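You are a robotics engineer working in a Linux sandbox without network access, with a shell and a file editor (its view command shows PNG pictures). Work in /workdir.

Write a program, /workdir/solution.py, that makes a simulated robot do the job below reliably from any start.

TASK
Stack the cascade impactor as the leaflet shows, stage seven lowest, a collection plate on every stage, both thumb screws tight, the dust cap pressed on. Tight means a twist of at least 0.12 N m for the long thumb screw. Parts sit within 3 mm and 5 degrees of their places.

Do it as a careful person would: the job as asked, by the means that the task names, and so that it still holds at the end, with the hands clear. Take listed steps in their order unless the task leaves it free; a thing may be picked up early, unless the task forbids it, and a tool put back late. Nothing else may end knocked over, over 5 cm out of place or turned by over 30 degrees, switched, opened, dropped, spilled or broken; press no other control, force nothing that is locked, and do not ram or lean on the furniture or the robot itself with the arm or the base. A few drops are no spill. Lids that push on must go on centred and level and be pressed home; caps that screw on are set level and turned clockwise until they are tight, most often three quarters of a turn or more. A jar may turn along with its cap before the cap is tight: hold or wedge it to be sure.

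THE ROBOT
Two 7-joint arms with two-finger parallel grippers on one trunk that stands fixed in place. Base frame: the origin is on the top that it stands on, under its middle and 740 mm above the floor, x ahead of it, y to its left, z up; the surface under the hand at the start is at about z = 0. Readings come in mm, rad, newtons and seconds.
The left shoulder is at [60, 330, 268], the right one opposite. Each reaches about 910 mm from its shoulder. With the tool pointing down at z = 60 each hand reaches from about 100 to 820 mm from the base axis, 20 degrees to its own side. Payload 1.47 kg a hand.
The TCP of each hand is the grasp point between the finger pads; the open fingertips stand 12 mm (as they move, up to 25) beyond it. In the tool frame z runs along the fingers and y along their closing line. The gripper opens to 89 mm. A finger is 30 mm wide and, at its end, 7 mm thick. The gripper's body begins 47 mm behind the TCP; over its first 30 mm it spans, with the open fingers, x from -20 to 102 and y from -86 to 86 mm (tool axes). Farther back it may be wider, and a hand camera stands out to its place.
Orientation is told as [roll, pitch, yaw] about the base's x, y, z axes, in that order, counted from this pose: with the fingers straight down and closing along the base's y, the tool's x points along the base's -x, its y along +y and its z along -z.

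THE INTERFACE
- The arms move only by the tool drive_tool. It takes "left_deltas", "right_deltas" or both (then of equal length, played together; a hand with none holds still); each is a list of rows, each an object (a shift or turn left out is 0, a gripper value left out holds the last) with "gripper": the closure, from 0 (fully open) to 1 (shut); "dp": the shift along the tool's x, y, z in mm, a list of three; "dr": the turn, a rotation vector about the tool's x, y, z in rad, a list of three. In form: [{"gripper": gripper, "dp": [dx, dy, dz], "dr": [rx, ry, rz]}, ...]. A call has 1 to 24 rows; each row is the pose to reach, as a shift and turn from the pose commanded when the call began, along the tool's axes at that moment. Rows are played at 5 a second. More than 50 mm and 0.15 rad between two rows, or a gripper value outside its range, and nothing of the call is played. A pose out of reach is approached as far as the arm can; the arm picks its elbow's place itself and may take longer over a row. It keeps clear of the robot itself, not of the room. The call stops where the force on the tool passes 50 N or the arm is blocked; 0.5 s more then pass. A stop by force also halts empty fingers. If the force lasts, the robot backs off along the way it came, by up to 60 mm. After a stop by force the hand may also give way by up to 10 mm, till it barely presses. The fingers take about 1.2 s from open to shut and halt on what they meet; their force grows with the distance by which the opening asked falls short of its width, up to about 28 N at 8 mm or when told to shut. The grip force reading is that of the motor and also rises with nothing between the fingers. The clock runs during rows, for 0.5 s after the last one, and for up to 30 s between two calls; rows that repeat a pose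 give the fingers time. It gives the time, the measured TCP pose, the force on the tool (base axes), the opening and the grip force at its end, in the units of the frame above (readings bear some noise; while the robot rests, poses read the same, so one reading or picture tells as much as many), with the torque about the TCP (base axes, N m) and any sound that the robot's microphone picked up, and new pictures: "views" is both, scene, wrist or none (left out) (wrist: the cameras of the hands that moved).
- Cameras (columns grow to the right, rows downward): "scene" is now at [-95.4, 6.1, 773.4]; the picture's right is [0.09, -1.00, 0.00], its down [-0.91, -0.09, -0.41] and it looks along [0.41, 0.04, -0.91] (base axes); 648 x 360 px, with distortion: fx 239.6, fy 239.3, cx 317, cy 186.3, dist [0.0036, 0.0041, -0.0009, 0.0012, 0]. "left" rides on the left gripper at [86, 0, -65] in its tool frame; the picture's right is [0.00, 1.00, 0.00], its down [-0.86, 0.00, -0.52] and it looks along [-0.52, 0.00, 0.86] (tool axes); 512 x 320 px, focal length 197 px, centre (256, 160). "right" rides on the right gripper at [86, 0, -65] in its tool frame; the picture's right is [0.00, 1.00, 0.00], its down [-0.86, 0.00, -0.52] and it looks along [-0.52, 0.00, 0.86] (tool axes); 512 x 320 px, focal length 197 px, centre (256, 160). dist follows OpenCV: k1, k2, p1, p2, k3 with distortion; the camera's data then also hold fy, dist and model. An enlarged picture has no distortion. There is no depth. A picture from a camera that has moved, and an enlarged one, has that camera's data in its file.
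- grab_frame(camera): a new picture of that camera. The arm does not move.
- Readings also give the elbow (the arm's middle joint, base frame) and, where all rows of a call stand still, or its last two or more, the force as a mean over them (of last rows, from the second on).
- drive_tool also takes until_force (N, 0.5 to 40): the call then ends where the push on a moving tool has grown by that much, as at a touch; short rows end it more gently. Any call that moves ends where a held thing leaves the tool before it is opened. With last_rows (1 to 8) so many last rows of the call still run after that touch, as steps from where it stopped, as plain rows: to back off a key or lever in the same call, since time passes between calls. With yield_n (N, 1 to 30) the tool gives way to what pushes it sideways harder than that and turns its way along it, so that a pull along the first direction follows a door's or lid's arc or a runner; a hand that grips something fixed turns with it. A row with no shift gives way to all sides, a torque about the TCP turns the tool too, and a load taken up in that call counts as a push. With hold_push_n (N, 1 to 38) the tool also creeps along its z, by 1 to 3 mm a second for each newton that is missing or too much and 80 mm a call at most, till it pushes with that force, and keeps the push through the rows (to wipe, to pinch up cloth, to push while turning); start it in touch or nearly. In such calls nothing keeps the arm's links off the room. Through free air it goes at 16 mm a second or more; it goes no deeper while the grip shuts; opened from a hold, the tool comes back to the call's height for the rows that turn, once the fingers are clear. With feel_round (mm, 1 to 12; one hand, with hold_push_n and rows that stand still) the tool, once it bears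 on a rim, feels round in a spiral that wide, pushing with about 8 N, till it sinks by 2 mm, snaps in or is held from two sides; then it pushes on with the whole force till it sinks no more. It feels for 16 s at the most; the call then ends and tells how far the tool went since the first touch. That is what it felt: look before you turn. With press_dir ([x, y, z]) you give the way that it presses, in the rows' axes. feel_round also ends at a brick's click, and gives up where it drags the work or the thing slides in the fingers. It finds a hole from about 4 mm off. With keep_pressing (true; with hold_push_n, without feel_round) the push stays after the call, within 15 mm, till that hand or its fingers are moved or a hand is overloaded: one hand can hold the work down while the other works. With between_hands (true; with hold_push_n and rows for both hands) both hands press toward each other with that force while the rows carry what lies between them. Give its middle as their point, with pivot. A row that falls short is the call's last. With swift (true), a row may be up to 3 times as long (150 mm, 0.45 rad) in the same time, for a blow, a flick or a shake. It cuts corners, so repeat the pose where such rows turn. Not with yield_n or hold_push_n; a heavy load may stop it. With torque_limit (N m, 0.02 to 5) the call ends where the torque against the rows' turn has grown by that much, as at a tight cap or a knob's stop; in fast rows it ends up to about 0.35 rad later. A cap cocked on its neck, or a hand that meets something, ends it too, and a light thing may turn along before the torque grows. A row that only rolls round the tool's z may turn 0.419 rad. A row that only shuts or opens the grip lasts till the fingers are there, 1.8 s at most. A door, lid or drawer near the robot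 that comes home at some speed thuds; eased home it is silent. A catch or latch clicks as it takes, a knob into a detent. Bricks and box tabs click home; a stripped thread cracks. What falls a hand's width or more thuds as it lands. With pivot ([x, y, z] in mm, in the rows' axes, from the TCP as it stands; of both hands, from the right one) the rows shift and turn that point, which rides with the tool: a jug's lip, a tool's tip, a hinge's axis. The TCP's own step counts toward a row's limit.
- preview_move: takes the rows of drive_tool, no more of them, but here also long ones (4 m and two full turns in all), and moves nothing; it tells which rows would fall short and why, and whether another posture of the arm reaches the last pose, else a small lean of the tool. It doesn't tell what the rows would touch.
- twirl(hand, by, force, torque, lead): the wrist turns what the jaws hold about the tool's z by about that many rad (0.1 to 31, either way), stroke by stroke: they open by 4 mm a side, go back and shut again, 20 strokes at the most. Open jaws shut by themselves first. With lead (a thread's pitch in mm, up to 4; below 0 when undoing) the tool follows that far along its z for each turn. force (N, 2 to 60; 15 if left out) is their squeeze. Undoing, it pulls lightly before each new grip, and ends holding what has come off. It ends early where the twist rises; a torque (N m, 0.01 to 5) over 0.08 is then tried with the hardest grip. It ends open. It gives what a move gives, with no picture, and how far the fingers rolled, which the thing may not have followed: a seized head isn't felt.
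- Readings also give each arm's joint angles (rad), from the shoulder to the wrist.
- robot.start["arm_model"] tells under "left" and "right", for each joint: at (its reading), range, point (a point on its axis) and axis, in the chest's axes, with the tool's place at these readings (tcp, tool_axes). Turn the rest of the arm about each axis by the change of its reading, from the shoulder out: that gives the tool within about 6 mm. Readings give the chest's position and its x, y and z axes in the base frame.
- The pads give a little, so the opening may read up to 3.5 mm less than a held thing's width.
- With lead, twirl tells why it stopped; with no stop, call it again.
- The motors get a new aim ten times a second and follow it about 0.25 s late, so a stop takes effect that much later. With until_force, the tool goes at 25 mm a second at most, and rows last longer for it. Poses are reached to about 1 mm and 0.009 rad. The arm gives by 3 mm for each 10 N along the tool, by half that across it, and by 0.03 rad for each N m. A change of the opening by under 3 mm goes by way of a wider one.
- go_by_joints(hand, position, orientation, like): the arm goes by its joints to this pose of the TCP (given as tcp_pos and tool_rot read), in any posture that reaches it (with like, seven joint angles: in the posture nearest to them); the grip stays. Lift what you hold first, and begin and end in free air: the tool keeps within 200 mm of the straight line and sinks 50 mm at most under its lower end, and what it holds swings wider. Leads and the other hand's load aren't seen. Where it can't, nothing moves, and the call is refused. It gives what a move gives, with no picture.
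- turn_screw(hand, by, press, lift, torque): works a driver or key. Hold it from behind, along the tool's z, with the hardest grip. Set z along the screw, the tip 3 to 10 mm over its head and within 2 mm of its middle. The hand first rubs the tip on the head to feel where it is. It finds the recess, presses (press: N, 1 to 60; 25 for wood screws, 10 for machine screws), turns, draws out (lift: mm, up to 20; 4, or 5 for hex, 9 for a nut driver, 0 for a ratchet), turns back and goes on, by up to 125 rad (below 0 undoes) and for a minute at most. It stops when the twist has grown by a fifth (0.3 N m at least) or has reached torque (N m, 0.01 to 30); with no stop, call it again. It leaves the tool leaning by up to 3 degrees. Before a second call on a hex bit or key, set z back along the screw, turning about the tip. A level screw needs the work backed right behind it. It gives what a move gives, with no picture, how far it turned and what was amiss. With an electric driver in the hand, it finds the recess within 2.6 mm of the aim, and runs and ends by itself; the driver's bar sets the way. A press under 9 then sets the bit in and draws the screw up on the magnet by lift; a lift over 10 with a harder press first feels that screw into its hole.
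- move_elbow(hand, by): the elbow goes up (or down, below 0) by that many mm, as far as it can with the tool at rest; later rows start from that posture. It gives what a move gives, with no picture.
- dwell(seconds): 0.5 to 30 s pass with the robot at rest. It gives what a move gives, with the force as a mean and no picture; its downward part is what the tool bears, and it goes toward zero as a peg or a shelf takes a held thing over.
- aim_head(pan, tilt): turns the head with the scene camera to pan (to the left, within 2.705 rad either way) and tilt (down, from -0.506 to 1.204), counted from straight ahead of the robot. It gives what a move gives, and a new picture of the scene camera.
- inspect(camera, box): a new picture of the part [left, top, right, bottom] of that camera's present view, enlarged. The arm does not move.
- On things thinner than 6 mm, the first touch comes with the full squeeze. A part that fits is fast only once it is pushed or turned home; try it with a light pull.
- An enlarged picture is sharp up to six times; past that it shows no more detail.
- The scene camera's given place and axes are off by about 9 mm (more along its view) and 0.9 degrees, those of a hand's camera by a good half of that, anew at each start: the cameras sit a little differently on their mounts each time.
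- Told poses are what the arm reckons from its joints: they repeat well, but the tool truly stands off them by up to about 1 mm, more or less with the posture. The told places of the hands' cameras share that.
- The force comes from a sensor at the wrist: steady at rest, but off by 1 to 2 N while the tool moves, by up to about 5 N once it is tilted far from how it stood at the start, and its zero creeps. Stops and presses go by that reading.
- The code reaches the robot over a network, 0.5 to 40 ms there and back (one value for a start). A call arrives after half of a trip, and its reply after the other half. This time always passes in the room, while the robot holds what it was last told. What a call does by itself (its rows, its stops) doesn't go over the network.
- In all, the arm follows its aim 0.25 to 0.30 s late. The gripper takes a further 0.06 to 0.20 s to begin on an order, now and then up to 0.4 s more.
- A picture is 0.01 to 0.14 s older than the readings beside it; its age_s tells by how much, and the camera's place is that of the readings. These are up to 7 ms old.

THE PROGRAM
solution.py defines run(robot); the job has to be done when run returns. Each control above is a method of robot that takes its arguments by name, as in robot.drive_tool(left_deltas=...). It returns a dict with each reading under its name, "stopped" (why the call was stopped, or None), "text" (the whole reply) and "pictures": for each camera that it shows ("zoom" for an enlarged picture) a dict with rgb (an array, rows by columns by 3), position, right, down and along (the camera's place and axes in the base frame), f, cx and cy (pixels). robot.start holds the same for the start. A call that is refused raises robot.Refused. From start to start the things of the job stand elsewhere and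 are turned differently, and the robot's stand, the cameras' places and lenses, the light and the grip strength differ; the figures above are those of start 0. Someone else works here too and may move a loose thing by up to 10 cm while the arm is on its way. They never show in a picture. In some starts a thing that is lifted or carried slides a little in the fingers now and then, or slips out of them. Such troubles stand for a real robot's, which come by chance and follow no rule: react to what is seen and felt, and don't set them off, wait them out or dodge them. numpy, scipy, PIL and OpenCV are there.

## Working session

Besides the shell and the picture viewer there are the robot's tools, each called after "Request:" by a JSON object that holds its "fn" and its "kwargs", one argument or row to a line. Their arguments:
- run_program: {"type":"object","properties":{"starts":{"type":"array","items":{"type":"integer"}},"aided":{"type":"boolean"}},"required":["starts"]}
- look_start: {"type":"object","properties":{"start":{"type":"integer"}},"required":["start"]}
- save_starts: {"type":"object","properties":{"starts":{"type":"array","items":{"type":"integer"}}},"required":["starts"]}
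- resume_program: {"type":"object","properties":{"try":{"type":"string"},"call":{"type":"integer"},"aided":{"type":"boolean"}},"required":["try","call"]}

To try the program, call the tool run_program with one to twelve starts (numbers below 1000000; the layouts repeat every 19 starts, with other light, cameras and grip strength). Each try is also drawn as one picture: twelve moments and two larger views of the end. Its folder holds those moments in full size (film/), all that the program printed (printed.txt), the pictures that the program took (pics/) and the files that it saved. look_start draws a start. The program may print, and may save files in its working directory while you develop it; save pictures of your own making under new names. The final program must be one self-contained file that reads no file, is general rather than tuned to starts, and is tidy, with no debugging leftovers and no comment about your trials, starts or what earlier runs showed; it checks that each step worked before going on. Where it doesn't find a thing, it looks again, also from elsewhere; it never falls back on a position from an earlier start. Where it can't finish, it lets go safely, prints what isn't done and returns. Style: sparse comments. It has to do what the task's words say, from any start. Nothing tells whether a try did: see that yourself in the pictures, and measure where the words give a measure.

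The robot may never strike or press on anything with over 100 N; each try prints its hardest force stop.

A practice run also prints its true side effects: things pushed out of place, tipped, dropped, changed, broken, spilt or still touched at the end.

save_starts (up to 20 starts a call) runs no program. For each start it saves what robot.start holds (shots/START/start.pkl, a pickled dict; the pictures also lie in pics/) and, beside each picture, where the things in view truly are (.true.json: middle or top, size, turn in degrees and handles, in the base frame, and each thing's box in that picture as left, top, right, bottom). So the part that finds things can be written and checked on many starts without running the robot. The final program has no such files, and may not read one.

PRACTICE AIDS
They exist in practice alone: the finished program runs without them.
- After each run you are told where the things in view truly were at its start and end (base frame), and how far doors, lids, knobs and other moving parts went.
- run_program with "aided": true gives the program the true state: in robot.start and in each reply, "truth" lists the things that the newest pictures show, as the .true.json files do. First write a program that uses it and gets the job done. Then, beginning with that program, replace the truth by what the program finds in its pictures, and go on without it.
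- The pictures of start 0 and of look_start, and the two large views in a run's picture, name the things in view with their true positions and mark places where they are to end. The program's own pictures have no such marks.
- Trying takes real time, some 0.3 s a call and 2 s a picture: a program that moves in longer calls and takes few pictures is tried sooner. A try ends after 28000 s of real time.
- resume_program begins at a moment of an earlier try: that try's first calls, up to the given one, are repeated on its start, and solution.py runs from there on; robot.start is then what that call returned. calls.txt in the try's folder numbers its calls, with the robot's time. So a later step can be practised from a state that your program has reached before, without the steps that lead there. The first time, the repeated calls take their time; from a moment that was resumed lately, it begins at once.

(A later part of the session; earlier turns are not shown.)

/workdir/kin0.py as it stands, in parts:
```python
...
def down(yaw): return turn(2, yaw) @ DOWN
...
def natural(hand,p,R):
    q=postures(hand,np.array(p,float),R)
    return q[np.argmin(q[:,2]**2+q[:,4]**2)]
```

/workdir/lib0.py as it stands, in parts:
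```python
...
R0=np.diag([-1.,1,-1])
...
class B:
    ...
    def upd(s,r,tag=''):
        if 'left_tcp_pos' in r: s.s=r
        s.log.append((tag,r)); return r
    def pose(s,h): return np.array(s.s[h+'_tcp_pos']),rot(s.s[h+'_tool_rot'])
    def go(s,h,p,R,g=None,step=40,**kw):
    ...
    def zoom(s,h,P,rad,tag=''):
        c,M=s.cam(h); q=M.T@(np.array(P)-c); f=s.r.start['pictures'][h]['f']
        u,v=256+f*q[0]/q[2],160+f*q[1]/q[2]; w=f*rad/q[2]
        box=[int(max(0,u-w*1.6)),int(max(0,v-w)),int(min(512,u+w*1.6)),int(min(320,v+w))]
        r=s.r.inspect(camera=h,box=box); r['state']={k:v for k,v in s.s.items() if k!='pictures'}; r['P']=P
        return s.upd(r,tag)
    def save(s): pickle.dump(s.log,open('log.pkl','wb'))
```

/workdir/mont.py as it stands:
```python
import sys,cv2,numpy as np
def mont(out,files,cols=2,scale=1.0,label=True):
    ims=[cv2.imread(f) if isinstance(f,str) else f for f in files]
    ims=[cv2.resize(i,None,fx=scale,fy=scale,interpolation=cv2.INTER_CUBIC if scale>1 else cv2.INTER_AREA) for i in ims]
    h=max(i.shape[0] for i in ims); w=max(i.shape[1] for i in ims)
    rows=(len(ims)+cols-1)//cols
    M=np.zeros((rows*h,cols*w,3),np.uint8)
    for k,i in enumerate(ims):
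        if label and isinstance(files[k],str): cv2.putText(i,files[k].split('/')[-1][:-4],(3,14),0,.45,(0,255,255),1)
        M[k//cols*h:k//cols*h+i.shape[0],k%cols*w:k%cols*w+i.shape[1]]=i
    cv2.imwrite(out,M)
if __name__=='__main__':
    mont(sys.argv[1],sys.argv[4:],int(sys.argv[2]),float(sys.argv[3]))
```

```bash
cd /workdir; head -13 runs/005_start15/printed.txt | cut -c1-420; cd runs/005_start15/pics; ls *.png | tr '\n' ' '; python3 /workdir/mont.py /workdir/tmp/a.png 3 1 $(ls *.png | sed -n 4,12p)
```

```text
J right [300, -500, 350] [-0.58 -0.62 -0.02  2.24 -0.01  1.52  0.04] -> [-0.557, -0.627, -0.04, 2.248, -0.026, 1.515, 0.054] [299.7, -500.2, 349.6] [0.002, 0.004, 2.499] None 3.6 []
J left [350, 450, 350] [-0.41 -0.55  0.01  2.2   0.01  1.5  -0.4 ] -> [-0.377, -0.559, -0.012, 2.203, -0.005, 1.494, -0.387] [349.9, 449.8, 350.1] [-0.002, 0.003, 3.14] None 7.7 []
J left [300, 0, 330] [ 1.17  0.05 -0.45  1.7   0.35  1.77  0.72] -> [0.948, 0.047, -0.22, 1.703, 0.34, 1.772, 0.728] [299.9, 0.0, 329.7] [-0.002, -0.503, 3.14] None 10.3 []
J left [300, 0, 330] [0.5  0.36 0.11 1.47 0.57 2.12 0.72] -> [0.501, 0.358, 0.119, 1.475, 0.567, 2.119, 0.721] [300.0, -0.3, 329.5] [0.0, -0.997, 3.138] None 11.6 []
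J left [300, 0, 330] [ 0.58 -0.24 -0.13  2.24  0.95  1.47  1.12] -> [0.56, -0.236, -0.115, 2.239, 0.958, 1.471, 1.115] [300.5, 0.4, 330.2] [0.002, -1.004, -2.201] None 13.2 []
J left [-200, 250, 330] [-2.92 -0.46  0.05  2.31 -0.61  1.79 -0.92] -> [-2.826, -0.461, -0.023, 2.306, -0.628, 1.812, -0.895] [-199.9, 249.7, 329.7] [0.002, -0.798, -1.204] None 18.5 []
J left [100, 650, 330] [-1.43 -0.53 -0.01  2.24 -0.    1.43  0.2 ] -> [-1.396, -0.532, -0.033, 2.241, -0.021, 1.431, 0.216] [100.7, 649.8, 329.8] [-0.003, 0.002, -1.503] None 21.1 []
J left [-250, 400, 330] [-2.59 -0.08  0.04  1.92 -0.46  1.96 -0.64] -> [-2.485, -0.075, -0.068, 1.918, -0.461, 1.962, -0.635] [-250.1, 399.1, 330.5] [0.004, -0.801, -1.199] None 23.1 []
J left [100, 650, 330] [-1.43 -0.53 -0.01  2.24 -0.    1.43  0.2 ] -> [-1.391, -0.525, -0.037, 2.236, -0.023, 1.438, 0.22] [100.7, 650.4, 330.0] [-0.005, -0.006, -1.501] None 25.1 []
J left [350, 300, 300] [ 0.14 -0.65 -0.03  2.4  -0.02  1.39  0.12] -> [0.131, -0.648, -0.021, 2.403, -0.012, 1.388, 0.11] [350.2, 300.2, 300.0] [0.002, 0.0, 3.136] None 27.6 []
J left [211, 52, 200] [ 1.11 -0.5  -0.04  2.59 -0.02  1.05  2.68] -> [1.101, -0.499, -0.026, 2.59, -0.016, 1.054, 2.677] [211.2, 51.8, 200.1] [-0.002, 0.004, -1.55] None 31.2 []
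{'stopped': None, 'text': 'every row is in reach', 'every row is in reach': '', 'truth': [{'name': 'impactor base', 'centre': [211.0, 52.0, 38.0], 'size': [170.0, 95.0, 75.0], 'yaw': -89.0, 'tilt': 0, 'foot_top_z': [0.0, 75.0]}, {'name': 'backup filter', 'centre': [84.0, -4.0, 5.0], 'size': [39.0, 39.0, 10.0], 'yaw': 115.0, 'tilt': 0, 'foot_top_z': [0.0, 10.0]}, {'name': 'black jet stage', 'centre': [376.0, 434.0, 11
{'stopped': None, 'text': "left hand would fall short: row 2 (row 2: the arm would meet the robot's body; short by 88.0 mm and 0.0 rad; no clear posture reaches the last pose from here; it does with the tool turned by [-0.367, -0.384, 0.0] rad about the base axes)", 'left hand would fall short': "row 2 (row 2: the arm would meet the robot's body; short by 88.0 mm and 0.0 rad; no clear posture reaches the last pose fr
000_left.png 000_right.png 000_scene.png 004_scene.png 006_left.png 008_left.png 011_left.png 014_left.png 017_left.png 027_left.png 029_left.png 030_left.png 033_left.png 033_scene.png 034_left.png 036_left.png 036_scene.png 
```

View /workdir/tmp/a.png

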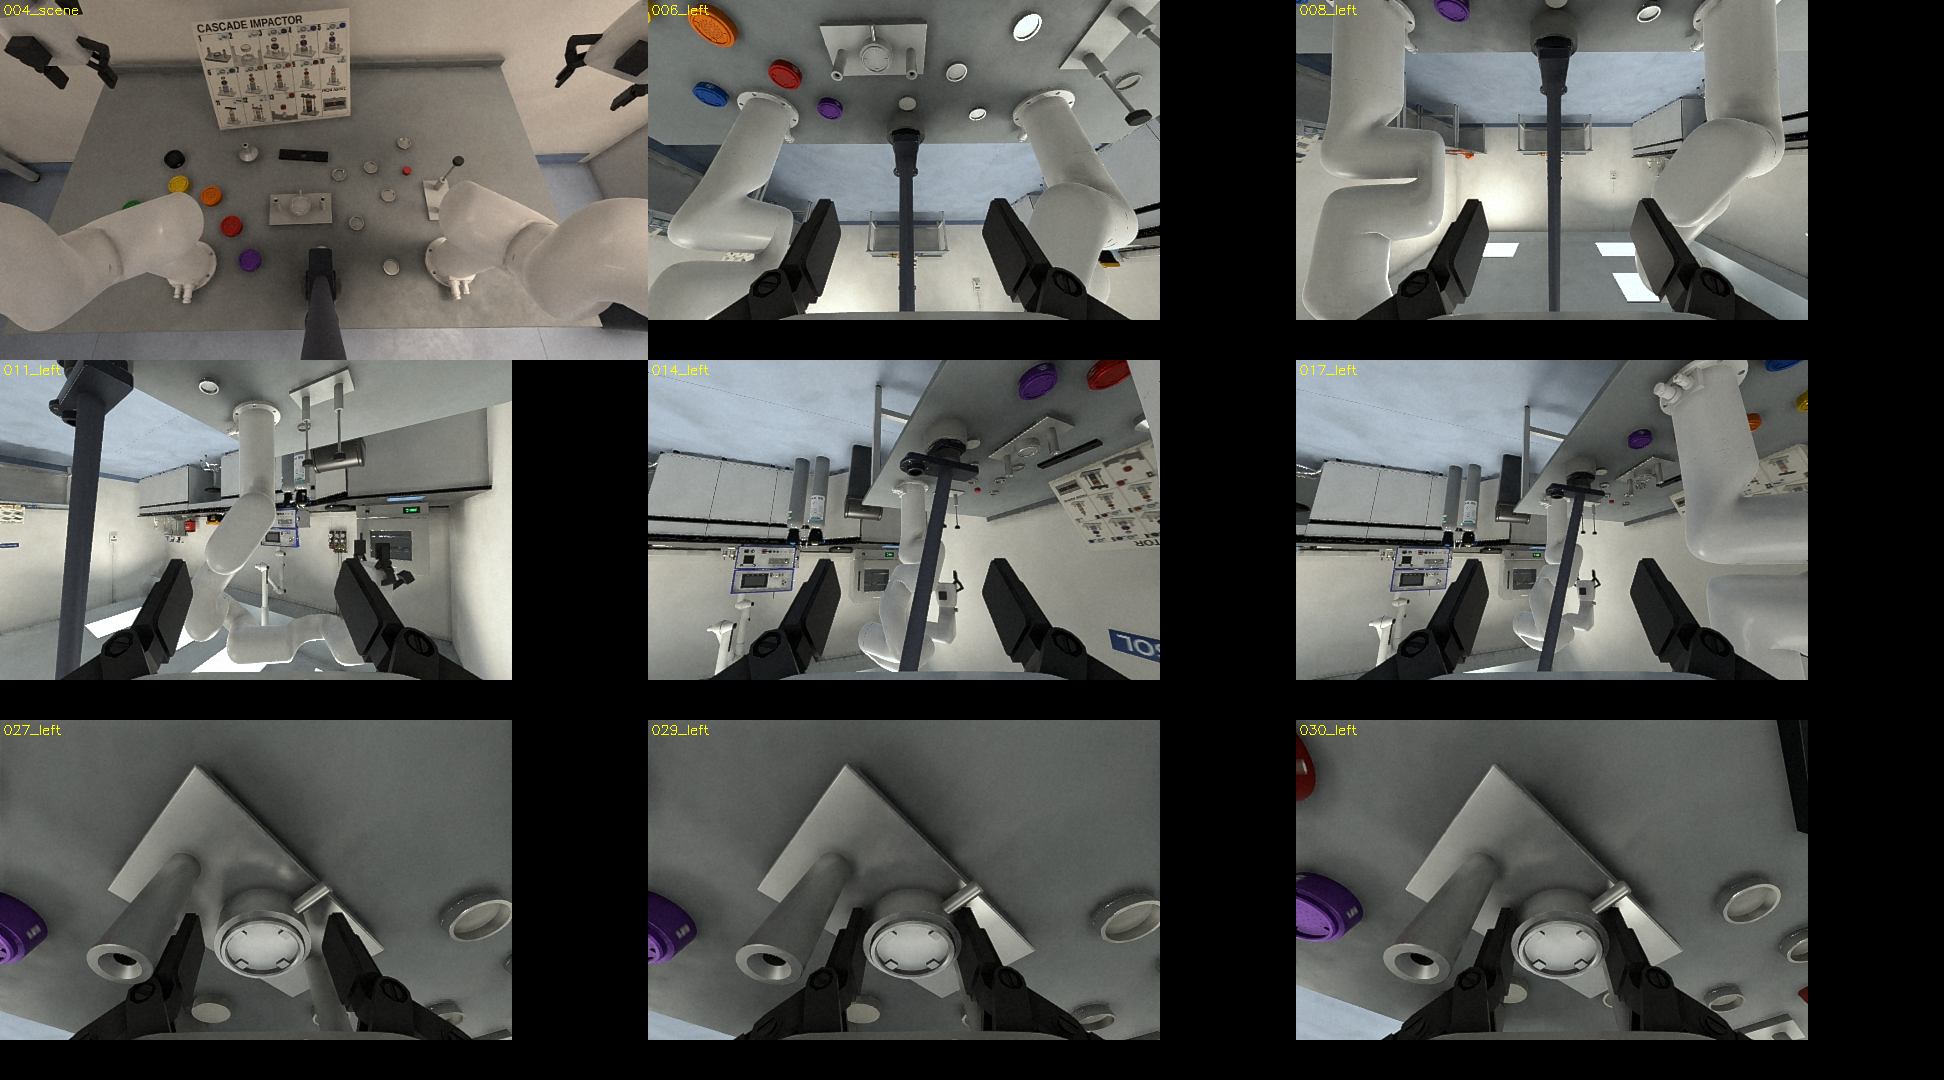

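```bash
cd /workdir; cat > exp_common.py <<'EOF'
import re
def extra(r): return [l for l in r['text'].split('\n') if not l.startswith(('left_','right_','chest','head','time')) and 'joints allow' not in l]
def J(b,h,p,R,q=None):
    robot=b.r
    q=natural(h,p,R) if q is None else q
    try:
        r=b.upd(robot.go_by_joints(hand=h,position=list(map(float,p)),orientation=Ro.from_matrix(R@R0).as_euler('xyz').tolist(),like=q.tolist()),'J')
        print('J',h,p,q.round(2),'->',r[h+'_joint angles'],r['stopped'],r['time'],extra(r))
    except robot.Refused as e: print('J',h,p,q.round(2),'refused',e)
def probe(b,h,centre,az,z,yaw,r0,step):
    p0,Ra=b.pose(h); R=down(yaw)
    u=np.array([np.cos(az),np.sin(az),0]); c=np.array([*centre,z])
    dr=Ro.from_matrix(Ra.T@R).as_rotvec().tolist()
    rs=[r0+60]+[r0-k*step for k in range(22)]
    rows=[dict(dr=dr)]+[dict(dp=(Ra.T@(c+u*r-p0)).tolist(),dr=dr) for r in rs]
    t=b.r.preview_move(**{h+'_deltas':rows})['text']
    m=re.search(r'\(row (\d+): ([^;]*); short by ([\d.]+)',t)
    if not m: return 'free'
    k=int(m.group(1))
    return f"{rs[k-2]+float(m.group(3)):.0f}"+('' if "robot's body" in m.group(2) else '('+m.group(2)+')')
EOF
cat lib0.py kin0.py exp_common.py > solution.py; cat >> solution.py <<'EOF'
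def run(robot):
    b=B(robot); pi=np.pi
    J(b,'right',[100,-650,350],down(pi/2))
    J(b,'left',[350,300,300],down(3.14))
    J(b,'left',[300,50,200],down(2.3))
    for g in (0,.4):
        b.go('left',[300,50,200],down(2.3),g=g)
        for pan in (0,pi/2):
            if g==0 and pan: continue
            b.upd(robot.aim_head(pan=pan,tilt=1.2))
            for yaw in (pi,pi*.75,pi/2,pi/4,0):
                print('pole g',g,'pan',round(pan,1),'yaw',round(yaw,1),[probe(b,'left',(0,0),0,z,yaw,220,8) for z in (16,50,100,160,300)])
        for yaw in (pi,pi*.75,pi/2,pi/4,0):
            print('own g',g,'yaw',round(yaw,1),[probe(b,'left',(60,330),-.8,z,yaw-.8,280,10) for z in (16,50,100,160,230,300,400,500)])
    J(b,'left',[300,50,200],down(3.14))
    for yaw in (pi,pi*.75,pi/2,pi/4,0):
        print('other yaw',round(yaw,1),[probe(b,'left',(60,-330),1.0,z,yaw+1.0,240,8) for z in (16,50,100,160,300)])
    b.save()
EOF
```

```text
(no output)
```

Request:
{"fn": "run_program", "kwargs": {
  "starts": [15]
}}

```text
start 15: the program ran to its end; ended at 18 s after 189 calls; force stops 0; side effects: none; picture: runs/006_start15/film.png
truly, at the start (base frame, mm): impactor base middle [211.0, 52.0, 38.0], turned -89.0 degrees; black jet stage middle [376.0, 434.0, 11.0], turned -5.0 degrees; collection plate middle [165.0, -99.0, 5.0], turned -53.0 degrees; purple jet stage middle [70.0, 180.0, 11.0], turned -98.0 degrees; collection plate middle [337.0, -152.0, 5.0], turned 65.0 degrees; collection plate middle [48.0, -178.0, 5.0], turned -78.0 degrees; yellow jet stage middle [287.0, 402.0, 11.0], turned 158.0 degrees; collection plate middle [246.0, -193.0, 5.0], turned 131.0 degrees; orange jet stage middle [251.0, 304.0, 11.0], turned 150.0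 degrees; collection plate middle [419.0, -262.0, 5.0], turned -140.0 degrees; red jet stage middle [161.0, 237.0, 11.0], turned 162.0 degrees; collection plate middle [314.0, -59.0, 5.0], turned -1.0 degrees; inlet cone middle [387.0, 210.0, 31.0], turned -70.0 degrees; clamp yoke middle [383.0, 45.0, 6.0], turned -95.0 degrees; long thumb screw middle [197.0, -332.0, 86.0], turned -90.0 degrees; long thumb screw middle [266.0, -332.0, 86.0], turned -90.0 degrees
truly, at the end (base frame, mm): impactor base middle [211.0, 52.0, 38.0], turned -89.0 degrees; black jet stage middle [376.0, 434.0, 11.0], turned -5.0 degrees; collection plate middle [165.0, -99.0, 5.0], turned -53.0 degrees; purple jet stage middle [70.0, 180.0, 11.0], turned -98.0 degrees; collection plate middle [139.0, -461.0, 5.0], turned 54.0 degrees; collection plate middle [337.0, -152.0, 5.0], turned 65.0 degrees; yellow jet stage middle [287.0, 402.0, 11.0], turned 158.0 degrees; collection plate middle [246.0, -193.0, 5.0], turned 131.0 degrees; orange jet stage middle [251.0, 304.0, 11.0], turned 150.0 degrees; red jet stage middle [161.0, 237.0, 11.0], turned 162.0 degrees; collection plate middle [314.0, -59.0, 5.0], turned -1.0 degrees; inlet cone middle [387.0, 210.0, 31.0], turned -70.0 degrees; clamp yoke middle [383.0, 45.0, 6.0], turned -95.0 degrees; long thumb screw middle [197.0, -332.0, 86.0], turned -90.0 degrees; long thumb screw middle [266.0, -332.0, 86.0], turned -90.0 degrees; dust cap middle [324.0, -257.0, 8.0], turned -95.0 degrees
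66', 'free', 'free']
pole g 0.4 pan 0 yaw 0 ['135', '118', '105', '90', 'free']
pole g 0.4 pan 1.6 yaw 3.1 ['78', '66', 'free', 'free', 'free']
pole g 0.4 pan 1.6 yaw 2.4 ['89', '86', '65', 'free', 'free']
pole g 0.4 pan 1.6 yaw 1.6 ['108', '98', '80', '65', 'free']
pole g 0.4 pan 1.6 yaw 0.8 ['90', '87', '66', 'free', 'free']
pole g 0.4 pan 1.6 yaw 0 ['135', '118', '105', '90', 'free']
own g 0.4 yaw 3.1 ['180(joint 4 at its end (1 is at the shoulder))', '175(joint 4 at its end (1 is at the shoulder))', '140(joint 2, 4 at its end (1 is at the shoulder))', '128', '108', '86', 'free', 'free']
own g 0.4 yaw 2.4 ['180(joint 4 at its end (1 is at the shoulder))', '175(joint 4 at its end (1 is at the shoulder))', '140(joint 2, 4 at its end (1 is at the shoulder))', '123', '115', '100', 'free', 'free']
own g 0.4 yaw 1.6 ['180(joint 4 at its end (1 is at the shoulder))', '175(joint 4 at its end (1 is at the shoulder))', '143', '142', '148', '112', 'free', 'free']
own g 0.4 yaw 0.8 ['180(joint 4 at its end (1 is at the shoulder))', '175(joint 4 at its end (1 is at the shoulder))', '140(joint 2, 4 at its end (1 is at the shoulder))', '132', '124', '110', 'free', 'free']
own g 0.4 yaw 0 ['180(joint 4 at its end (1 is at the shoulder))', '176(joint 4 at its end (1 is at the shoulder))', '179', '180', '166', '89', 'free', 'free']
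J left [300, 50, 200] [ 0.93 -0.31 -0.07  2.44 -0.02  1.01  0.88] -> [0.85, -0.307, 0.01, 2.438, 0.003, 1.011, 0.857] None 17.9 []
other yaw 3.1 ['142(the arm would meet the other arm)', '182(the arm would meet the other arm)', '189(the arm would meet the other arm)', '190(the arm would meet the other arm)', '201(the arm would meet the other arm)']
other yaw 2.4 ['142(the arm would meet the other arm)', '182(the arm would meet the other arm)', '189(the arm would meet the other arm)', '190(the arm would meet the other arm)', '197(the arm would meet the other arm)']
other yaw 1.6 ['152', '181(the arm would meet the other arm)', '189(the arm would meet the other arm)', '203(the arm would meet the other arm)', '228(the arm would meet the other arm)']
other yaw 0.8 ['143(the arm would meet the other arm)', '181(the arm would meet the other arm)', '189(the arm would meet the other arm)', '192(the arm would meet the other arm)', '202(the arm would meet the other arm)']
other yaw 0 ['178', '180(the arm would meet the other arm)', '189(the arm would meet the other arm)', '192(the arm would meet the other arm)', '252(the arm would meet the other arm)']
```

```bash
cd /workdir; sed 's/ at its end (1 is at the shoulder)//g' runs/006_start15/printed.txt | grep -v "joints allow" | head -22 | cut -c1-200
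```

```text
J right [100, -650, 350] [-1.46 -0.52  0.01  2.18  0.    1.49  0.12] -> [-1.391, -0.522, -0.044, 2.176, -0.017, 1.491, 0.143] None 3.8 []
J left [350, 300, 300] [ 0.14 -0.65 -0.03  2.4  -0.02  1.39  0.12] -> [0.122, -0.649, -0.016, 2.403, -0.009, 1.388, 0.108] None 7.3 []
J left [300, 50, 200] [ 0.93 -0.31 -0.07  2.44 -0.02  1.01  0.04] -> [0.902, -0.307, -0.037, 2.438, -0.012, 1.009, 0.033] None 9.0 []
go left [300  50 200] -> [300.5, 50.6, 200.4] [0.0, 0.0, 2.302] None [0.899, -0.307, -0.037, 2.436, -0.014, 1.012, 0.031] [0.2, -0.3, 0.1] 88.8 t 9.7
pole g 0 pan 0 yaw 3.1 ['79', '67', 'free', 'free', 'free']
pole g 0 pan 0 yaw 2.4 ['96', '95', '70', 'free', 'free']
pole g 0 pan 0 yaw 1.6 ['120', '113', '89', '73', 'free']
pole g 0 pan 0 yaw 0.8 ['95', '95', '68', 'free', 'free']
pole g 0 pan 0 yaw 0 ['135', '119', '106', '90', 'free']
own g 0 yaw 3.1 ['180(joint 4)', '175(joint 4)', '140(joint 2, 4)', '128', '106', 'free', 'free', 'free']
own g 0 yaw 2.4 ['180(joint 4)', '175(joint 4)', '140(joint 2, 4)', '121', '119', '100', 'free', 'free']
own g 0 yaw 1.6 ['180(joint 4)', '175(joint 4)', '152', '148', '153', '125', 'free', 'free']
own g 0 yaw 0.8 ['179(joint 4)', '175(joint 4)', '140(joint 2, 4)', '134', '124', '116', 'free', 'free']
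own g 0 yaw 0 ['180(joint 4)', '176(joint 4)', '178', '180', '166', 'free', 'free', 'free']
go left [300  50 200] -> [299.7, 49.5, 200.1] [0.0, 0.0, 2.293] None [0.902, -0.307, -0.037, 2.438, -0.014, 1.012, 0.026] [0.0, -0.2, 0.2] 52.9 t 12.6
pole g 0.4 pan 0 yaw 3.1 ['78', '66', 'free', 'free', 'free']
pole g 0.4 pan 0 yaw 2.4 ['89', '86', '65', 'free', 'free']
pole g 0.4 pan 0 yaw 1.6 ['108', '99', '80', '65', 'free']
pole g 0.4 pan 0 yaw 0.8 ['90', '87', '66', 'free', 'free']
pole g 0.4 pan 0 yaw 0 ['135', '118', '105', '90', 'free']
pole g 0.4 pan 1.6 yaw 3.1 ['78', '66', 'free', 'free', 'free']
pole g 0.4 pan 1.6 yaw 2.4 ['89', '86', '65', 'free', 'free']
```

```bash
cd /workdir; cat > t1.py <<'EOF'
import json,cv2,numpy as np
def load(f):
    j=json.load(open(f+'.json')); return cv2.imread(f+'.png'),j
def proj(j,P):
    d=P-np.array(j['position']); z=d@j['along']
    return np.stack([j['cx']+j['f']*(d@j['right'])/z,j['cy']+j['f']*(d@j['down'])/z],-1)
out=[]
for f,ax in (('006',1),('008',1),('014',0),('017',0)):
    im,j=load(f'runs/005_start15/pics/{f}_left')
    a,z=np.meshgrid(np.arange(-100,100,.5),np.arange(330,-10,-.5))
    P=np.zeros(a.shape+(3,));P[...,ax]=a;P[...,2]=z
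    uv=proj(j,P).astype(np.float32)-.5
    o=cv2.remap(im,uv[...,0],uv[...,1],cv2.INTER_CUBIC)
    o=(255*(o/255.)**.6).astype(np.uint8)
    for zz in range(0,330,50): cv2.line(o,(0,(330-zz)*2),(30,(330-zz)*2),(0,255,255)); cv2.putText(o,str(zz),(32,(330-zz)*2),0,.4,(0,255,255))
    for x in (-50,0,50): o[::6,(x+100)*2]=(0,255,255)
    out.append(o)
cv2.imwrite('tmp/a.png',np.hstack(out))
EOF
python3 t1.py
```

```text
(no output)
```

View /workdir/tmp/a.png

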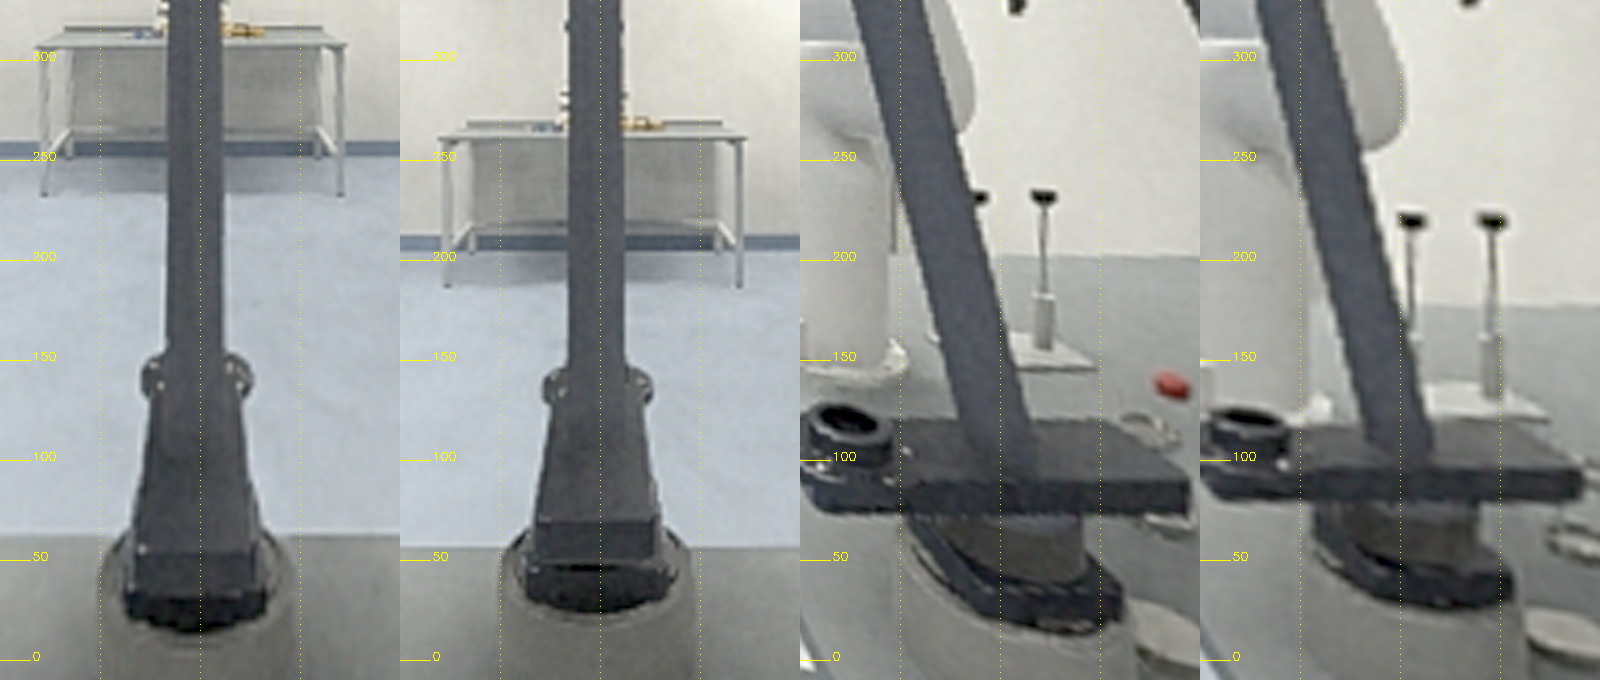

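```bash
cd /workdir; cat lib0.py kin0.py exp_common.py > solution.py; cat >> solution.py <<'EOF'
def run(robot):
    b=B(robot); pi=np.pi
    J(b,'right',[300,-500,350],down(2.5))
    J(b,'left',[350,300,300],down(3.14))
    h='left';P=[287,402,16]
    for z in (150,60):
        for k in range(4):
            k=k if z==150 else 3-k
            J(b,h,[287,402,z],down(pi+.3-2.4+1.6*k)); b.zoom(h,P,36,'stage')
    for d in ([60,0],[-20,60],[0,-60]):
        J(b,h,[287+d[0],402+d[1],100],down(pi+.3)); b.zoom(h,P,40,'stage')
    J(b,h,[287,402,100],down(pi))
    c=np.array([287,402,100.])
    for d in [[0,0,10]]*3+[[.5,0,0]]*4+[[-.5,0,0]]*5+[[0,.5,0]]*4+[[0,-.5,0]]*5+[[0,0,5],[0,0,5],[0,0,0],[0,0,-5],[0,0,-5]]:
        r=b.upd(robot.drive_tool(left_deltas=[dict(dp=d)])); c+=down(pi)@d
        print(d,(r['left_tcp_pos']-c).round(1),r['left_tool_rot'])
        b.zoom(h,P,36,'fine')
    for name,P,z,rad,y0 in (('cone',[387,210,35],110,42,2.8),('yoke',[383,45,8],110,75,2.4),('seat',[211,52,38],115,36,2.1),('base',[211,52,50],170,80,2.1)):
        J(b,h,[P[0],P[1],180],down(y0))
        for k in (-1,0,1):
            J(b,h,[P[0],P[1],z],down(y0+2.1*k)); b.zoom(h,P,rad,name)
    J(b,h,[300,400,300],down(pi))
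    h='right'
    for name,P,z,rad,y0 in (('cap',[324,-257,8],70,22,3.4),('plate',[314,-59,5],60,26,3.9),('knob',[266,-332,155],215,22,3.1)):
        J(b,h,[P[0],P[1],260],down(y0))
        for k in (-1,0,1):
            if name=='cap': J(b,h,[P[0]+60,P[1]+60,z],down(y0+.5+k*.7))
            else: J(b,h,[P[0],P[1],z],down(y0+2.1*k))
            b.zoom(h,P,rad,name)
        p,R=b.pose(h);J(b,h,[p[0],p[1],260],R)
    b.save()
EOF
sed -i "s/        print('J',h,p,q.round(2),'->'.*/        if r['stopped'] or np.abs(q-r[h+'_joint angles']).max()>.2: print('J',h,p,q.round(2),'->',r[h+'_joint angles'],r['stopped'])/" solution.py
```

```text
(no output)
```

Request:
{"fn": "run_program", "kwargs": {
  "starts": [15],
  "aided": true
}}

```text
start 15: the program ran to its end; ended at 141 s after 130 calls; force stops 0; side effects: none; picture: runs/007_start15/film.png
truly, at the start (base frame, mm): impactor base middle [211.0, 52.0, 38.0], turned -89.0 degrees; black jet stage middle [376.0, 434.0, 11.0], turned -5.0 degrees; collection plate middle [165.0, -99.0, 5.0], turned -53.0 degrees; purple jet stage middle [70.0, 180.0, 11.0], turned -98.0 degrees; collection plate middle [337.0, -152.0, 5.0], turned 65.0 degrees; collection plate middle [48.0, -178.0, 5.0], turned -78.0 degrees; yellow jet stage middle [287.0, 402.0, 11.0], turned 158.0 degrees; collection plate middle [246.0, -193.0, 5.0], turned 131.0 degrees; orange jet stage middle [251.0, 304.0, 11.0], turned 150.0 degrees; collection plate middle [419.0, -262.0, 5.0], turned -140.0 degrees; red jet stage middle [161.0, 237.0, 11.0], turned 162.0 degrees; collection plate middle [314.0, -59.0, 5.0], turned -1.0 degrees; inlet cone middle [387.0, 210.0, 31.0], turned -70.0 degrees; clamp yoke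 middle [383.0, 45.0, 6.0], turned -95.0 degrees; long thumb screw middle [197.0, -332.0, 86.0], turned -90.0 degrees; long thumb screw middle [266.0, -332.0, 86.0], turned -90.0 degrees
truly, at the end (base frame, mm): impactor base middle [211.0, 52.0, 38.0], turned -89.0 degrees; black jet stage middle [376.0, 434.0, 11.0], turned -5.0 degrees; collection plate middle [165.0, -99.0, 5.0], turned -53.0 degrees; purple jet stage middle [70.0, 180.0, 11.0], turned -98.0 degrees; collection plate middle [139.0, -461.0, 5.0], turned 54.0 degrees; collection plate middle [337.0, -152.0, 5.0], turned 65.0 degrees; green jet stage middle [211.0, 516.0, 11.0], turned 170.0 degrees; collection plate middle [48.0, -178.0, 5.0], turned -78.0 degrees; yellow jet stage middle [287.0, 402.0, 11.0], turned 158.0 degrees; collection plate middle [246.0, -193.0, 5.0], turned 131.0 degrees; orange jet stage middle [251.0, 304.0, 11.0], turned 150.0 degrees; collection plate middle [419.0, -262.0, 5.0], turned -140.0 degrees; red jet stage middle [161.0, 237.0, 11.0], turned 162.0 degrees; collection plate middle [314.0, -59.0, 5.0], turned -1.0 degrees; inlet cone middle [387.0, 210.0, 31.0], turned -70.0 degrees; clamp yoke middle [383.0, 45.0, 6.0], turned -95.0 degrees
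[0, 0, 10] [-0.5 -0.1  0. ] [0.002, -0.001, -3.14]
[0, 0, 10] [-0.4  0.4  0.2] [0.002, -0.001, -3.14]
[0, 0, 10] [-0.3  0.3 -0.4] [0.002, -0.001, -3.14]
[0.5, 0, 0] [ 0.3  0.1 -0.3] [0.002, 0.0, -3.14]
[0.5, 0, 0] [-0.3  0.1 -0.3] [0.002, 0.0, -3.14]
[0.5, 0, 0] [ 0.4  0.3 -0.2] [0.002, 0.0, -3.14]
[0.5, 0, 0] [-0.3  0.3 -0.3] [0.002, 0.0, -3.14]
[-0.5, 0, 0] [ 0.2  0.3 -0.3] [0.002, 0.0, -3.14]
[-0.5, 0, 0] [-0.3  0.1 -0.4] [0.002, -0.001, -3.14]
[-0.5, 0, 0] [ 0.3  0.2 -0.3] [0.002, 0.0, -3.14]
[-0.5, 0, 0] [-0.4  0.2 -0.7] [0.002, -0.001, -3.14]
[-0.5, 0, 0] [ 0.2  0.2 -0.5] [0.002, 0.0, -3.14]
[0, 0.5, 0] [ 0.2 -0.3 -0.5] [0.002, 0.0, -3.142]
[0, 0.5, 0] [ 0.2  0.2 -0.5] [0.002, 0.0, -3.14]
[0, 0.5, 0] [ 0.1 -0.4 -0.5] [0.002, 0.0, -3.14]
[0, 0.5, 0] [ 0.1  0.1 -0.5] [0.002, 0.0, -3.14]
[0, -0.5, 0] [ 0.1 -0.4 -0.5] [0.002, 0.0, -3.14]
[0, -0.5, 0] [0.3 0.4 0.6] [0.002, 0.0, -3.14]
[0, -0.5, 0] [ 0.3 -0.1  0.5] [0.002, 0.0, -3.14]
[0, -0.5, 0] [0.3 0.1 0.4] [0.002, 0.0, -3.14]
[0, -0.5, 0] [ 0.3 -0.5  0.4] [0.002, 0.0, -3.14]
[0, 0, 5] [-0.6 -0.2  0.1] [0.002, -0.001, -3.14]
[0, 0, 5] [-0.3 -0.3  0. ] [0.002, -0.001, -3.14]
[0, 0, 0] [-0.3 -0.3  0. ] [0.002, 0.0, -3.14]
[0, 0, -5] [ 0.3 -0.2  0.4] [0.002, 0.0, -3.142]
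[0, 0, -5] [-0.2 -0.3  0. ] [0.002, 0.0, -3.14]
J right [314, -59, 60] [ 2.25  0.01 -1.43  2.6   0.03  0.54  0.04] -> [0.541, 0.0, 0.276, 2.601, 0.002, 0.541, 0.058] None
```

```bash
cd /workdir; python3 -c "
import pickle,numpy as np
from mont import mont
log=pickle.load(open('runs/007_start15/log.pkl','rb'))
D={}
for t,r in log:
    if 'zoom' in r.get('pictures',{}): D.setdefault(t,[]).append(r['pictures']['zoom']['rgb'][:,:,::-1].copy())
mont('tmp/a.png',[D['stage'][5],D['cone'][0],D['yoke'][1],D['seat'][0],D['seat'][1],D['base'][1],D['cap'][1],D['plate'][1],D['knob'][1]],3,1)
T={}
for t,r in log:
    for x in r.get('truth',[]): T[x['name']]=x
for n,x in T.items():
    if 'stage' not in n: print(x)
print([r['left_joint angles'] for t,r in log if t==''][3:10])
"
```

```text
{'name': 'impactor base', 'centre': [211.0, 52.0, 38.0], 'size': [170.0, 95.0, 75.0], 'yaw': -89.0, 'tilt': 0, 'foot_top_z': [0.0, 75.0]}
{'name': 'collection plate', 'centre': [314.0, -59.0, 5.0], 'size': [39.0, 39.0, 10.0], 'yaw': -1.0, 'tilt': 0, 'foot_top_z': [0.0, 10.0]}
{'name': 'inlet cone', 'centre': [387.0, 210.0, 31.0], 'size': [56.0, 56.0, 62.0], 'yaw': -70.0, 'tilt': 0, 'foot_top_z': [0.0, 62.0]}
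{'name': 'clamp yoke', 'centre': [383.0, 45.0, 6.0], 'size': [148.0, 32.0, 11.0], 'yaw': -95.0, 'tilt': 0, 'foot_top_z': [0.0, 11.0]}
{'name': 'long thumb screw', 'centre': [266.0, -332.0, 86.0], 'size': [24.0, 24.0, 155.0], 'yaw': -90.0, 'tilt': 0, 'foot_top_z': [8.0, 163.0]}
{'name': 'backup filter', 'centre': [84.0, -4.0, 5.0], 'size': [39.0, 39.0, 10.0], 'yaw': 115.0, 'tilt': 0, 'foot_top_z': [0.0, 10.0]}
[[-0.328, -0.524, 0.026, 3.037, 0.024, 0.63, -0.325], [-0.328, -0.524, 0.026, 3.037, 0.024, 0.63, -0.325], [-0.326, -0.518, 0.028, 3.033, 0.026, 0.628, -0.323], [-0.326, -0.518, 0.028, 3.033, 0.026, 0.628, -0.323], [-0.326, -0.518, 0.028, 3.033, 0.026, 0.628, -0.323], [-0.328, -0.524, 0.026, 3.037, 0.024, 0.63, -0.325], [-0.328, -0.524, 0.026, 3.037, 0.024, 0.63, -0.325]]
```

View /workdir/tmp/a.png

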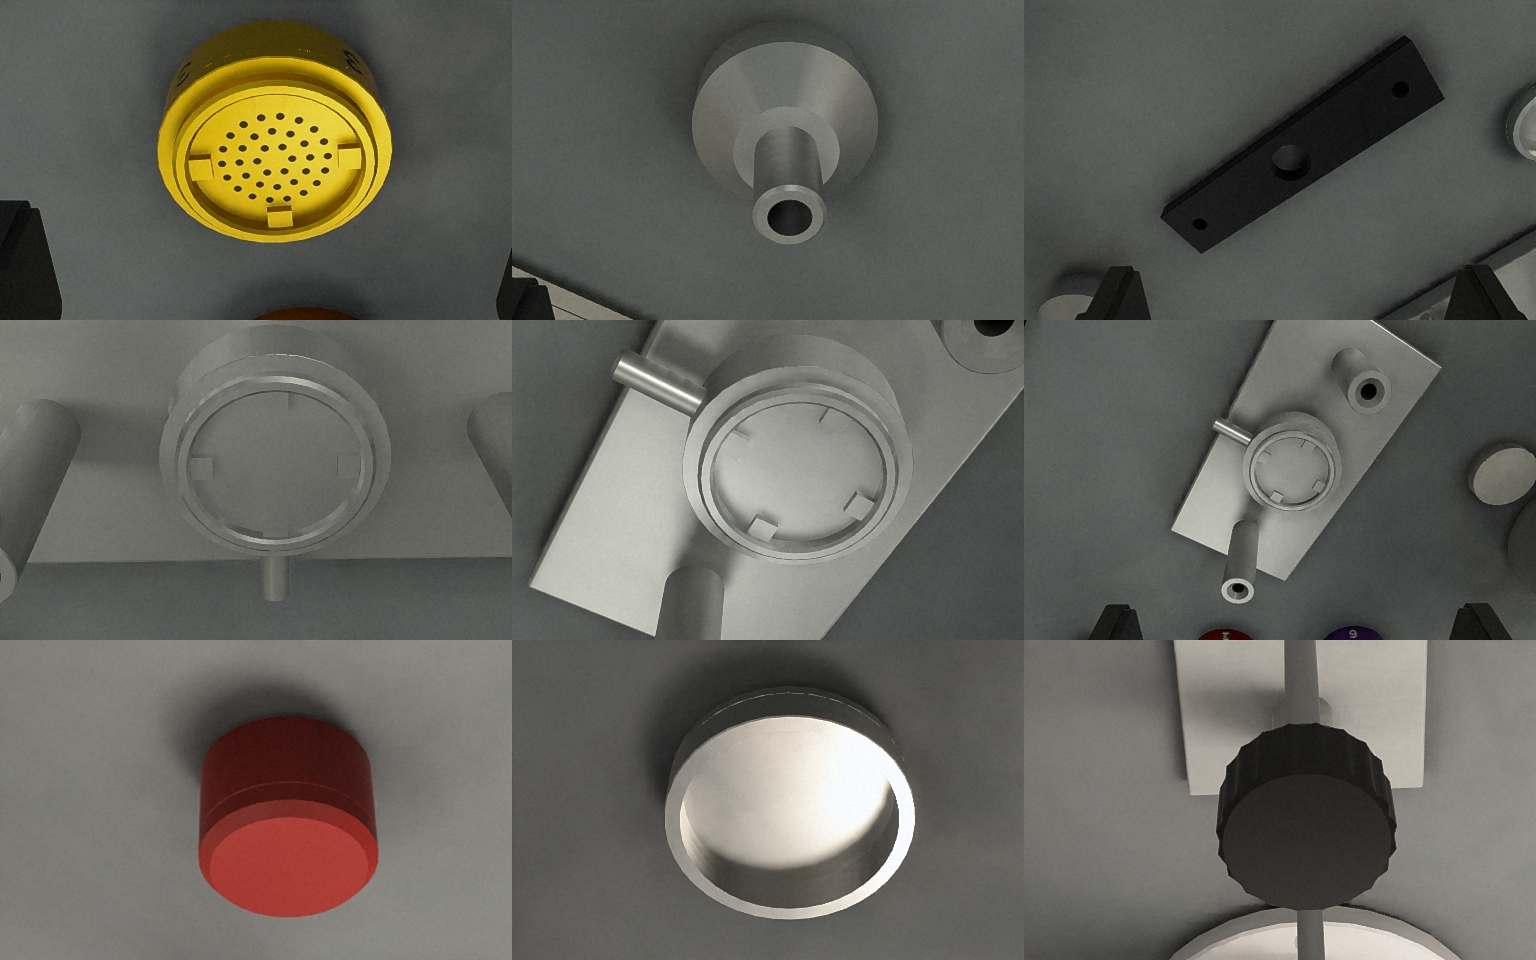

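```bash
cd /workdir; cat > t2.py <<'EOF'
import pickle,numpy as np,cv2
from scipy.optimize import least_squares
from scipy.spatial.transform import Rotation as Ro
from scipy import ndimage as ni
np.set_printoptions(precision=2,suppress=True,linewidth=150)
log=pickle.load(open('runs/007_start15/log.pkl','rb'))
D={}
for t,r in log:
    if 'zoom' in r.get('pictures',{}): D.setdefault(t,[]).append(r['pictures']['zoom'])
def cam(p,m):
    M=np.stack([p['right'],p['down'],p['along']],1)
    return p['position']+M@m[:3],M@Ro.from_rotvec(m[3:6]*1e-3).as_matrix()
def proj(p,m,P):
    c,M=cam(p,m);d=(P-c)@M
    return d[...,:2]/d[...,2:]*p['f']*(1+m[6]*1e-3)+[p['cx']-.5,p['cy']-.5]
def back(p,m,uv,z):
    c,M=cam(p,m);d=np.c_[(uv-[p['cx']-.5,p['cy']-.5])/p['f']/(1+m[6]*1e-3),np.ones(len(uv))]@M.T
    return c+d*((z-c[2])/d[:,2])[:,None]
def dots(p):
    g=p['rgb'][...,0].astype(float);y=(g-p['rgb'][...,2])>60
    h=ni.binary_fill_holes(y)&~y;l,n=ni.label(h)
    a=ni.sum(h,l,range(1,n+1));uv=np.array(ni.center_of_mass(h,l,range(1,n+1)))[:,::-1]
    uv=uv[a>15];W=back(p,np.zeros(7),uv,17)
    c=np.median(W,0)
    for r in(19,17,16):k=np.linalg.norm(W-c,axis=1)<r;c=W[k].mean(0)
    return uv[k],W[k]-c
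if __name__=='__main__':
    V=D['stage'];O=[dots(p) for p in V];print([len(o[0]) for o in O])
    ref=O[0][1];n=len(ref)
    I=[np.argmin(np.linalg.norm(o[1][:,None]-ref,axis=2),1) for o in O]
    for fw in(100,.01):
        def res(x):
            P=np.c_[x[8:].reshape(-1,2),np.full(n,x[7])]
            return np.r_[np.concatenate([(proj(p,x,P[i])-o[0]).ravel() for p,o,i in zip(V,O,I)]),x[:3]/3,x[3:6]/5,x[6]*fw]
        s=least_squares(res,np.r_[np.zeros(7),17,(ref[:,:2]+[287,402]).ravel()],loss='soft_l1')
        x=s.x;print(x[:8],x[8:].reshape(-1,2).mean(0),np.median(np.abs(s.fun)))
        c=x[8:].reshape(-1,2).mean(0)
        print(np.array([back(p,x,o[0],x[7]).mean(0)[:2]-c for p,o in zip(V,O)]).T)
        if fw==100:
            np.save('tmp/m15.npy',x[:8])
            print(np.array([back(p,x,dots(p)[0],x[7]).mean(0)[:2]-c for p in D['fine']]).T)
EOF
python3 t2.py
```

```text
[36, 36, 36, 36, 36, 36, 36, 36, 36, 34, 36]
[-4.8  -0.65 -7.9  -3.79  1.09  2.68  0.   17.06] [286.04 403.34] 0.17480678045376408
[[-0.01  0.   -0.08 -0.18  0.17  0.07  0.07 -0.01 -0.03  0.73 -0.1 ]
 [-0.01  0.01 -0.22  0.13 -0.06  0.   -0.01 -0.06  0.16  0.4  -0.01]]
[[-0.11  0.12  0.04 -0.02  0.06  0.02  0.01  0.03  0.05  0.14  0.03 -0.04 -0.07  0.06 -0.09 -0.16 -0.08  0.02  0.01  0.07  0.07  0.08 -0.15 -0.09
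   0.23  0.37]
 [ 0.06  0.06  0.04  0.13  0.12  0.07  0.06  0.05  0.04  0.03  0.13  0.09 -0.08 -0.07  0.03 -0.03 -0.03  0.07  0.03  0.09  0.08  0.05  0.09  0.11
   0.03 -0.08]]
[-4.8  -0.59 -8.27 -3.82  1.12  2.68  1.32 17.21] [286.04 403.34] 0.17601904798601709
[[-0.01  0.   -0.08 -0.18  0.17  0.06  0.07 -0.02 -0.01  0.74 -0.1 ]
 [-0.01  0.01 -0.22  0.13 -0.07 -0.   -0.01 -0.06  0.16  0.4  -0.  ]]
```

```bash
cd /workdir; cat > t3.py <<'EOF'
from t2 import *
from scipy.optimize import minimize
def field(p,s=1.0):
    if 'F' in p: return p['F']
    im=cv2.GaussianBlur(np.log(p['rgb'].astype(np.float32)+20),(0,0),s)
    gx,gy=cv2.Sobel(im,-1,1,0)/8,cv2.Sobel(im,-1,0,1)/8
    a,b,c=(gx*gx).sum(2),(gy*gy).sum(2),(gx*gy).sum(2)
    n=cv2.dilate(a+b,np.ones((5,5)))+4*np.median(a+b)
    p['F']=np.dstack([(a-b)/n,2*c/n]);return p['F']
def ring(p,m,c,r,z,n=120):
    t=np.linspace(0,2*np.pi,n,endpoint=False);r=np.asarray(r,float)[:,None];z=np.asarray(z,float)[:,None]
    def at(t): return proj(p,m,np.stack([c[0]+r*np.cos(t),c[1]+r*np.sin(t),z+0*t],-1))
    uv=at(t);d=at(t+.01)-uv;a=2*np.arctan2(d[...,1],d[...,0])
    F=cv2.remap(field(p),uv[...,0].astype('f4'),uv[...,1].astype('f4'),cv2.INTER_LINEAR)
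    return -(F[...,0]*np.cos(a)+F[...,1]*np.sin(a)).mean(1)
def profile(name,m,c,seed,rr,zz,fitm=False,top=12):
    V=D[name]
    def f(x): return -sum(ring(p,m,x[:2],[x[2]],[x[3]])[0] for p in V)
    rs=np.random.RandomState(0)
    X=np.r_[c,seed]+rs.uniform(-1,1,(3000,4))*[1.5,1.5,1,1];X=X[np.argsort([f(x) for x in X])[:6]]
    x=min((minimize(f,x,method='Nelder-Mead',options=dict(initial_simplex=x+np.r_[np.zeros((1,4)),np.eye(4)*.2])) for x in X),key=lambda s:s.fun)
    print(name,x.x,-x.fun/len(V));c=x.x[:2]
    r=np.arange(*rr,.1);z=np.arange(*zz,.2)
    S=np.array([np.mean([ring(p,m,c,r,r*0+k) for p in V],0) for k in z])
    pk=np.argwhere((S==ni.maximum_filter(S,(9,7))));pk=pk[np.argsort(-S[tuple(pk.T)])][:top]
    print('  ',[(round(r[j].item(),1),round(z[i].item(),1),round(S[i,j].item(),2)) for i,j in pk])
    return c
m=np.load('tmp/m15.npy')
if __name__=='__main__':
    profile('stage',m,[286.04,403.34],[28,18],(15,30),(-2,25))
    profile('cone',m,[386.5,211.5],[5,62],(3,30),(-2,66))
    c=profile('seat',m,[210.5,53.5],[28,38],(15,30),(8,46))
    c=profile('seat',m,[210.5,53.5],[28,36],(15,30),(8,46))
    for s in(1,-1):
        c=profile('base',m,[210.5+s*1,53.5-s*58],[9,75],(2,12),(60,78),top=6)
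    c=profile('yoke',m,[382.5,46.5],[9,11],(6,13),(-2,14),top=4)
    for s in(1,-1):
        c=profile('yoke',m,[382.5+s*5,46.5+s*58],[4,11],(2,7),(-2,14),top=4)
EOF
python3 t3.py
```

```text
stage [285.97 403.3   27.85  16.47] 0.8191302329415677
   [(27.9, 16.4, 0.81), (21.1, 20.6, 0.61), (23.0, 20.6, 0.59), (24.0, 20.0, 0.49), (20.2, 20.0, 0.47), (24.2, 17.4, 0.41), (28.0, -0.6, 0.4), (20.5, 16.4, 0.35), (21.7, 22.8, 0.32), (22.9, 17.2, 0.31), (25.3, 16.4, 0.29), (23.1, 14.0, 0.28)]
cone [386.73 211.79   5.35  60.7 ] 0.7134589617399173
   [(5.4, 60.6, 0.69), (8.0, 60.8, 0.63), (8.9, 59.4, 0.59), (28.0, 16.8, 0.54), (15.0, 30.8, 0.48), (6.6, 62.6, 0.41), (7.8, 57.6, 0.39), (6.8, 58.8, 0.35), (8.9, 30.6, 0.31), (4.0, 62.6, 0.26), (3.5, 63.2, 0.25), (7.1, 27.0, 0.21)]
seat [209.55  51.72  27.13  36.62] 0.26954149861105065
   [(20.6, 40.4, 0.35), (22.1, 36.2, 0.34), (22.4, 40.4, 0.34), (26.0, 33.2, 0.33), (22.8, 32.4, 0.32), (22.6, 37.8, 0.32), (22.9, 35.2, 0.31), (24.9, 34.8, 0.3), (22.3, 30.2, 0.3), (23.3, 39.0, 0.3), (23.5, 36.8, 0.28), (21.3, 31.8, 0.27)]
seat [209.28  52.12  27.27  35.8 ] 0.2835670336529749
   [(22.6, 39.4, 0.43), (20.7, 39.6, 0.38), (22.0, 37.8, 0.37), (22.5, 36.8, 0.34), (24.0, 37.2, 0.34), (23.1, 34.4, 0.34), (22.9, 31.8, 0.31), (21.8, 33.6, 0.3), (23.4, 38.2, 0.3), (23.6, 35.8, 0.3), (22.4, 29.6, 0.3), (22.2, 32.6, 0.29)]
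base [209.38  -6.61   8.73  73.37] 0.6319522050155814
   [(3.1, 71.0, 0.76), (5.9, 73.8, 0.64), (8.7, 73.4, 0.63), (6.9, 76.4, 0.37), (4.6, 68.4, 0.29), (5.9, 67.4, 0.16)]
base [207.44 113.78   8.88  73.58] 0.6216473950666955
   [(3.2, 70.8, 0.7), (8.9, 73.6, 0.62), (5.9, 73.8, 0.58), (6.9, 76.4, 0.37), (4.8, 68.6, 0.29), (4.8, 77.8, 0.18)]
yoke [382.66  46.75   9.79   9.92] 0.570290933064006
   [(9.8, 10.0, 0.57), (7.3, 4.2, 0.37), (6.0, 1.2, 0.27), (9.4, 0.2, 0.26)]
yoke [388.31 106.5    3.61  10.19] 0.6751372585249052
   [(3.6, 10.2, 0.67), (3.0, 2.0, 0.21), (3.7, -0.2, 0.17), (5.7, 7.0, 0.12)]
yoke [377.16 -12.8    3.55   9.94] 0.6858132392648076
   [(3.6, 10.0, 0.68), (2.0, 4.4, 0.15), (6.1, 4.2, 0.07), (6.2, 7.0, 0.05)]
```

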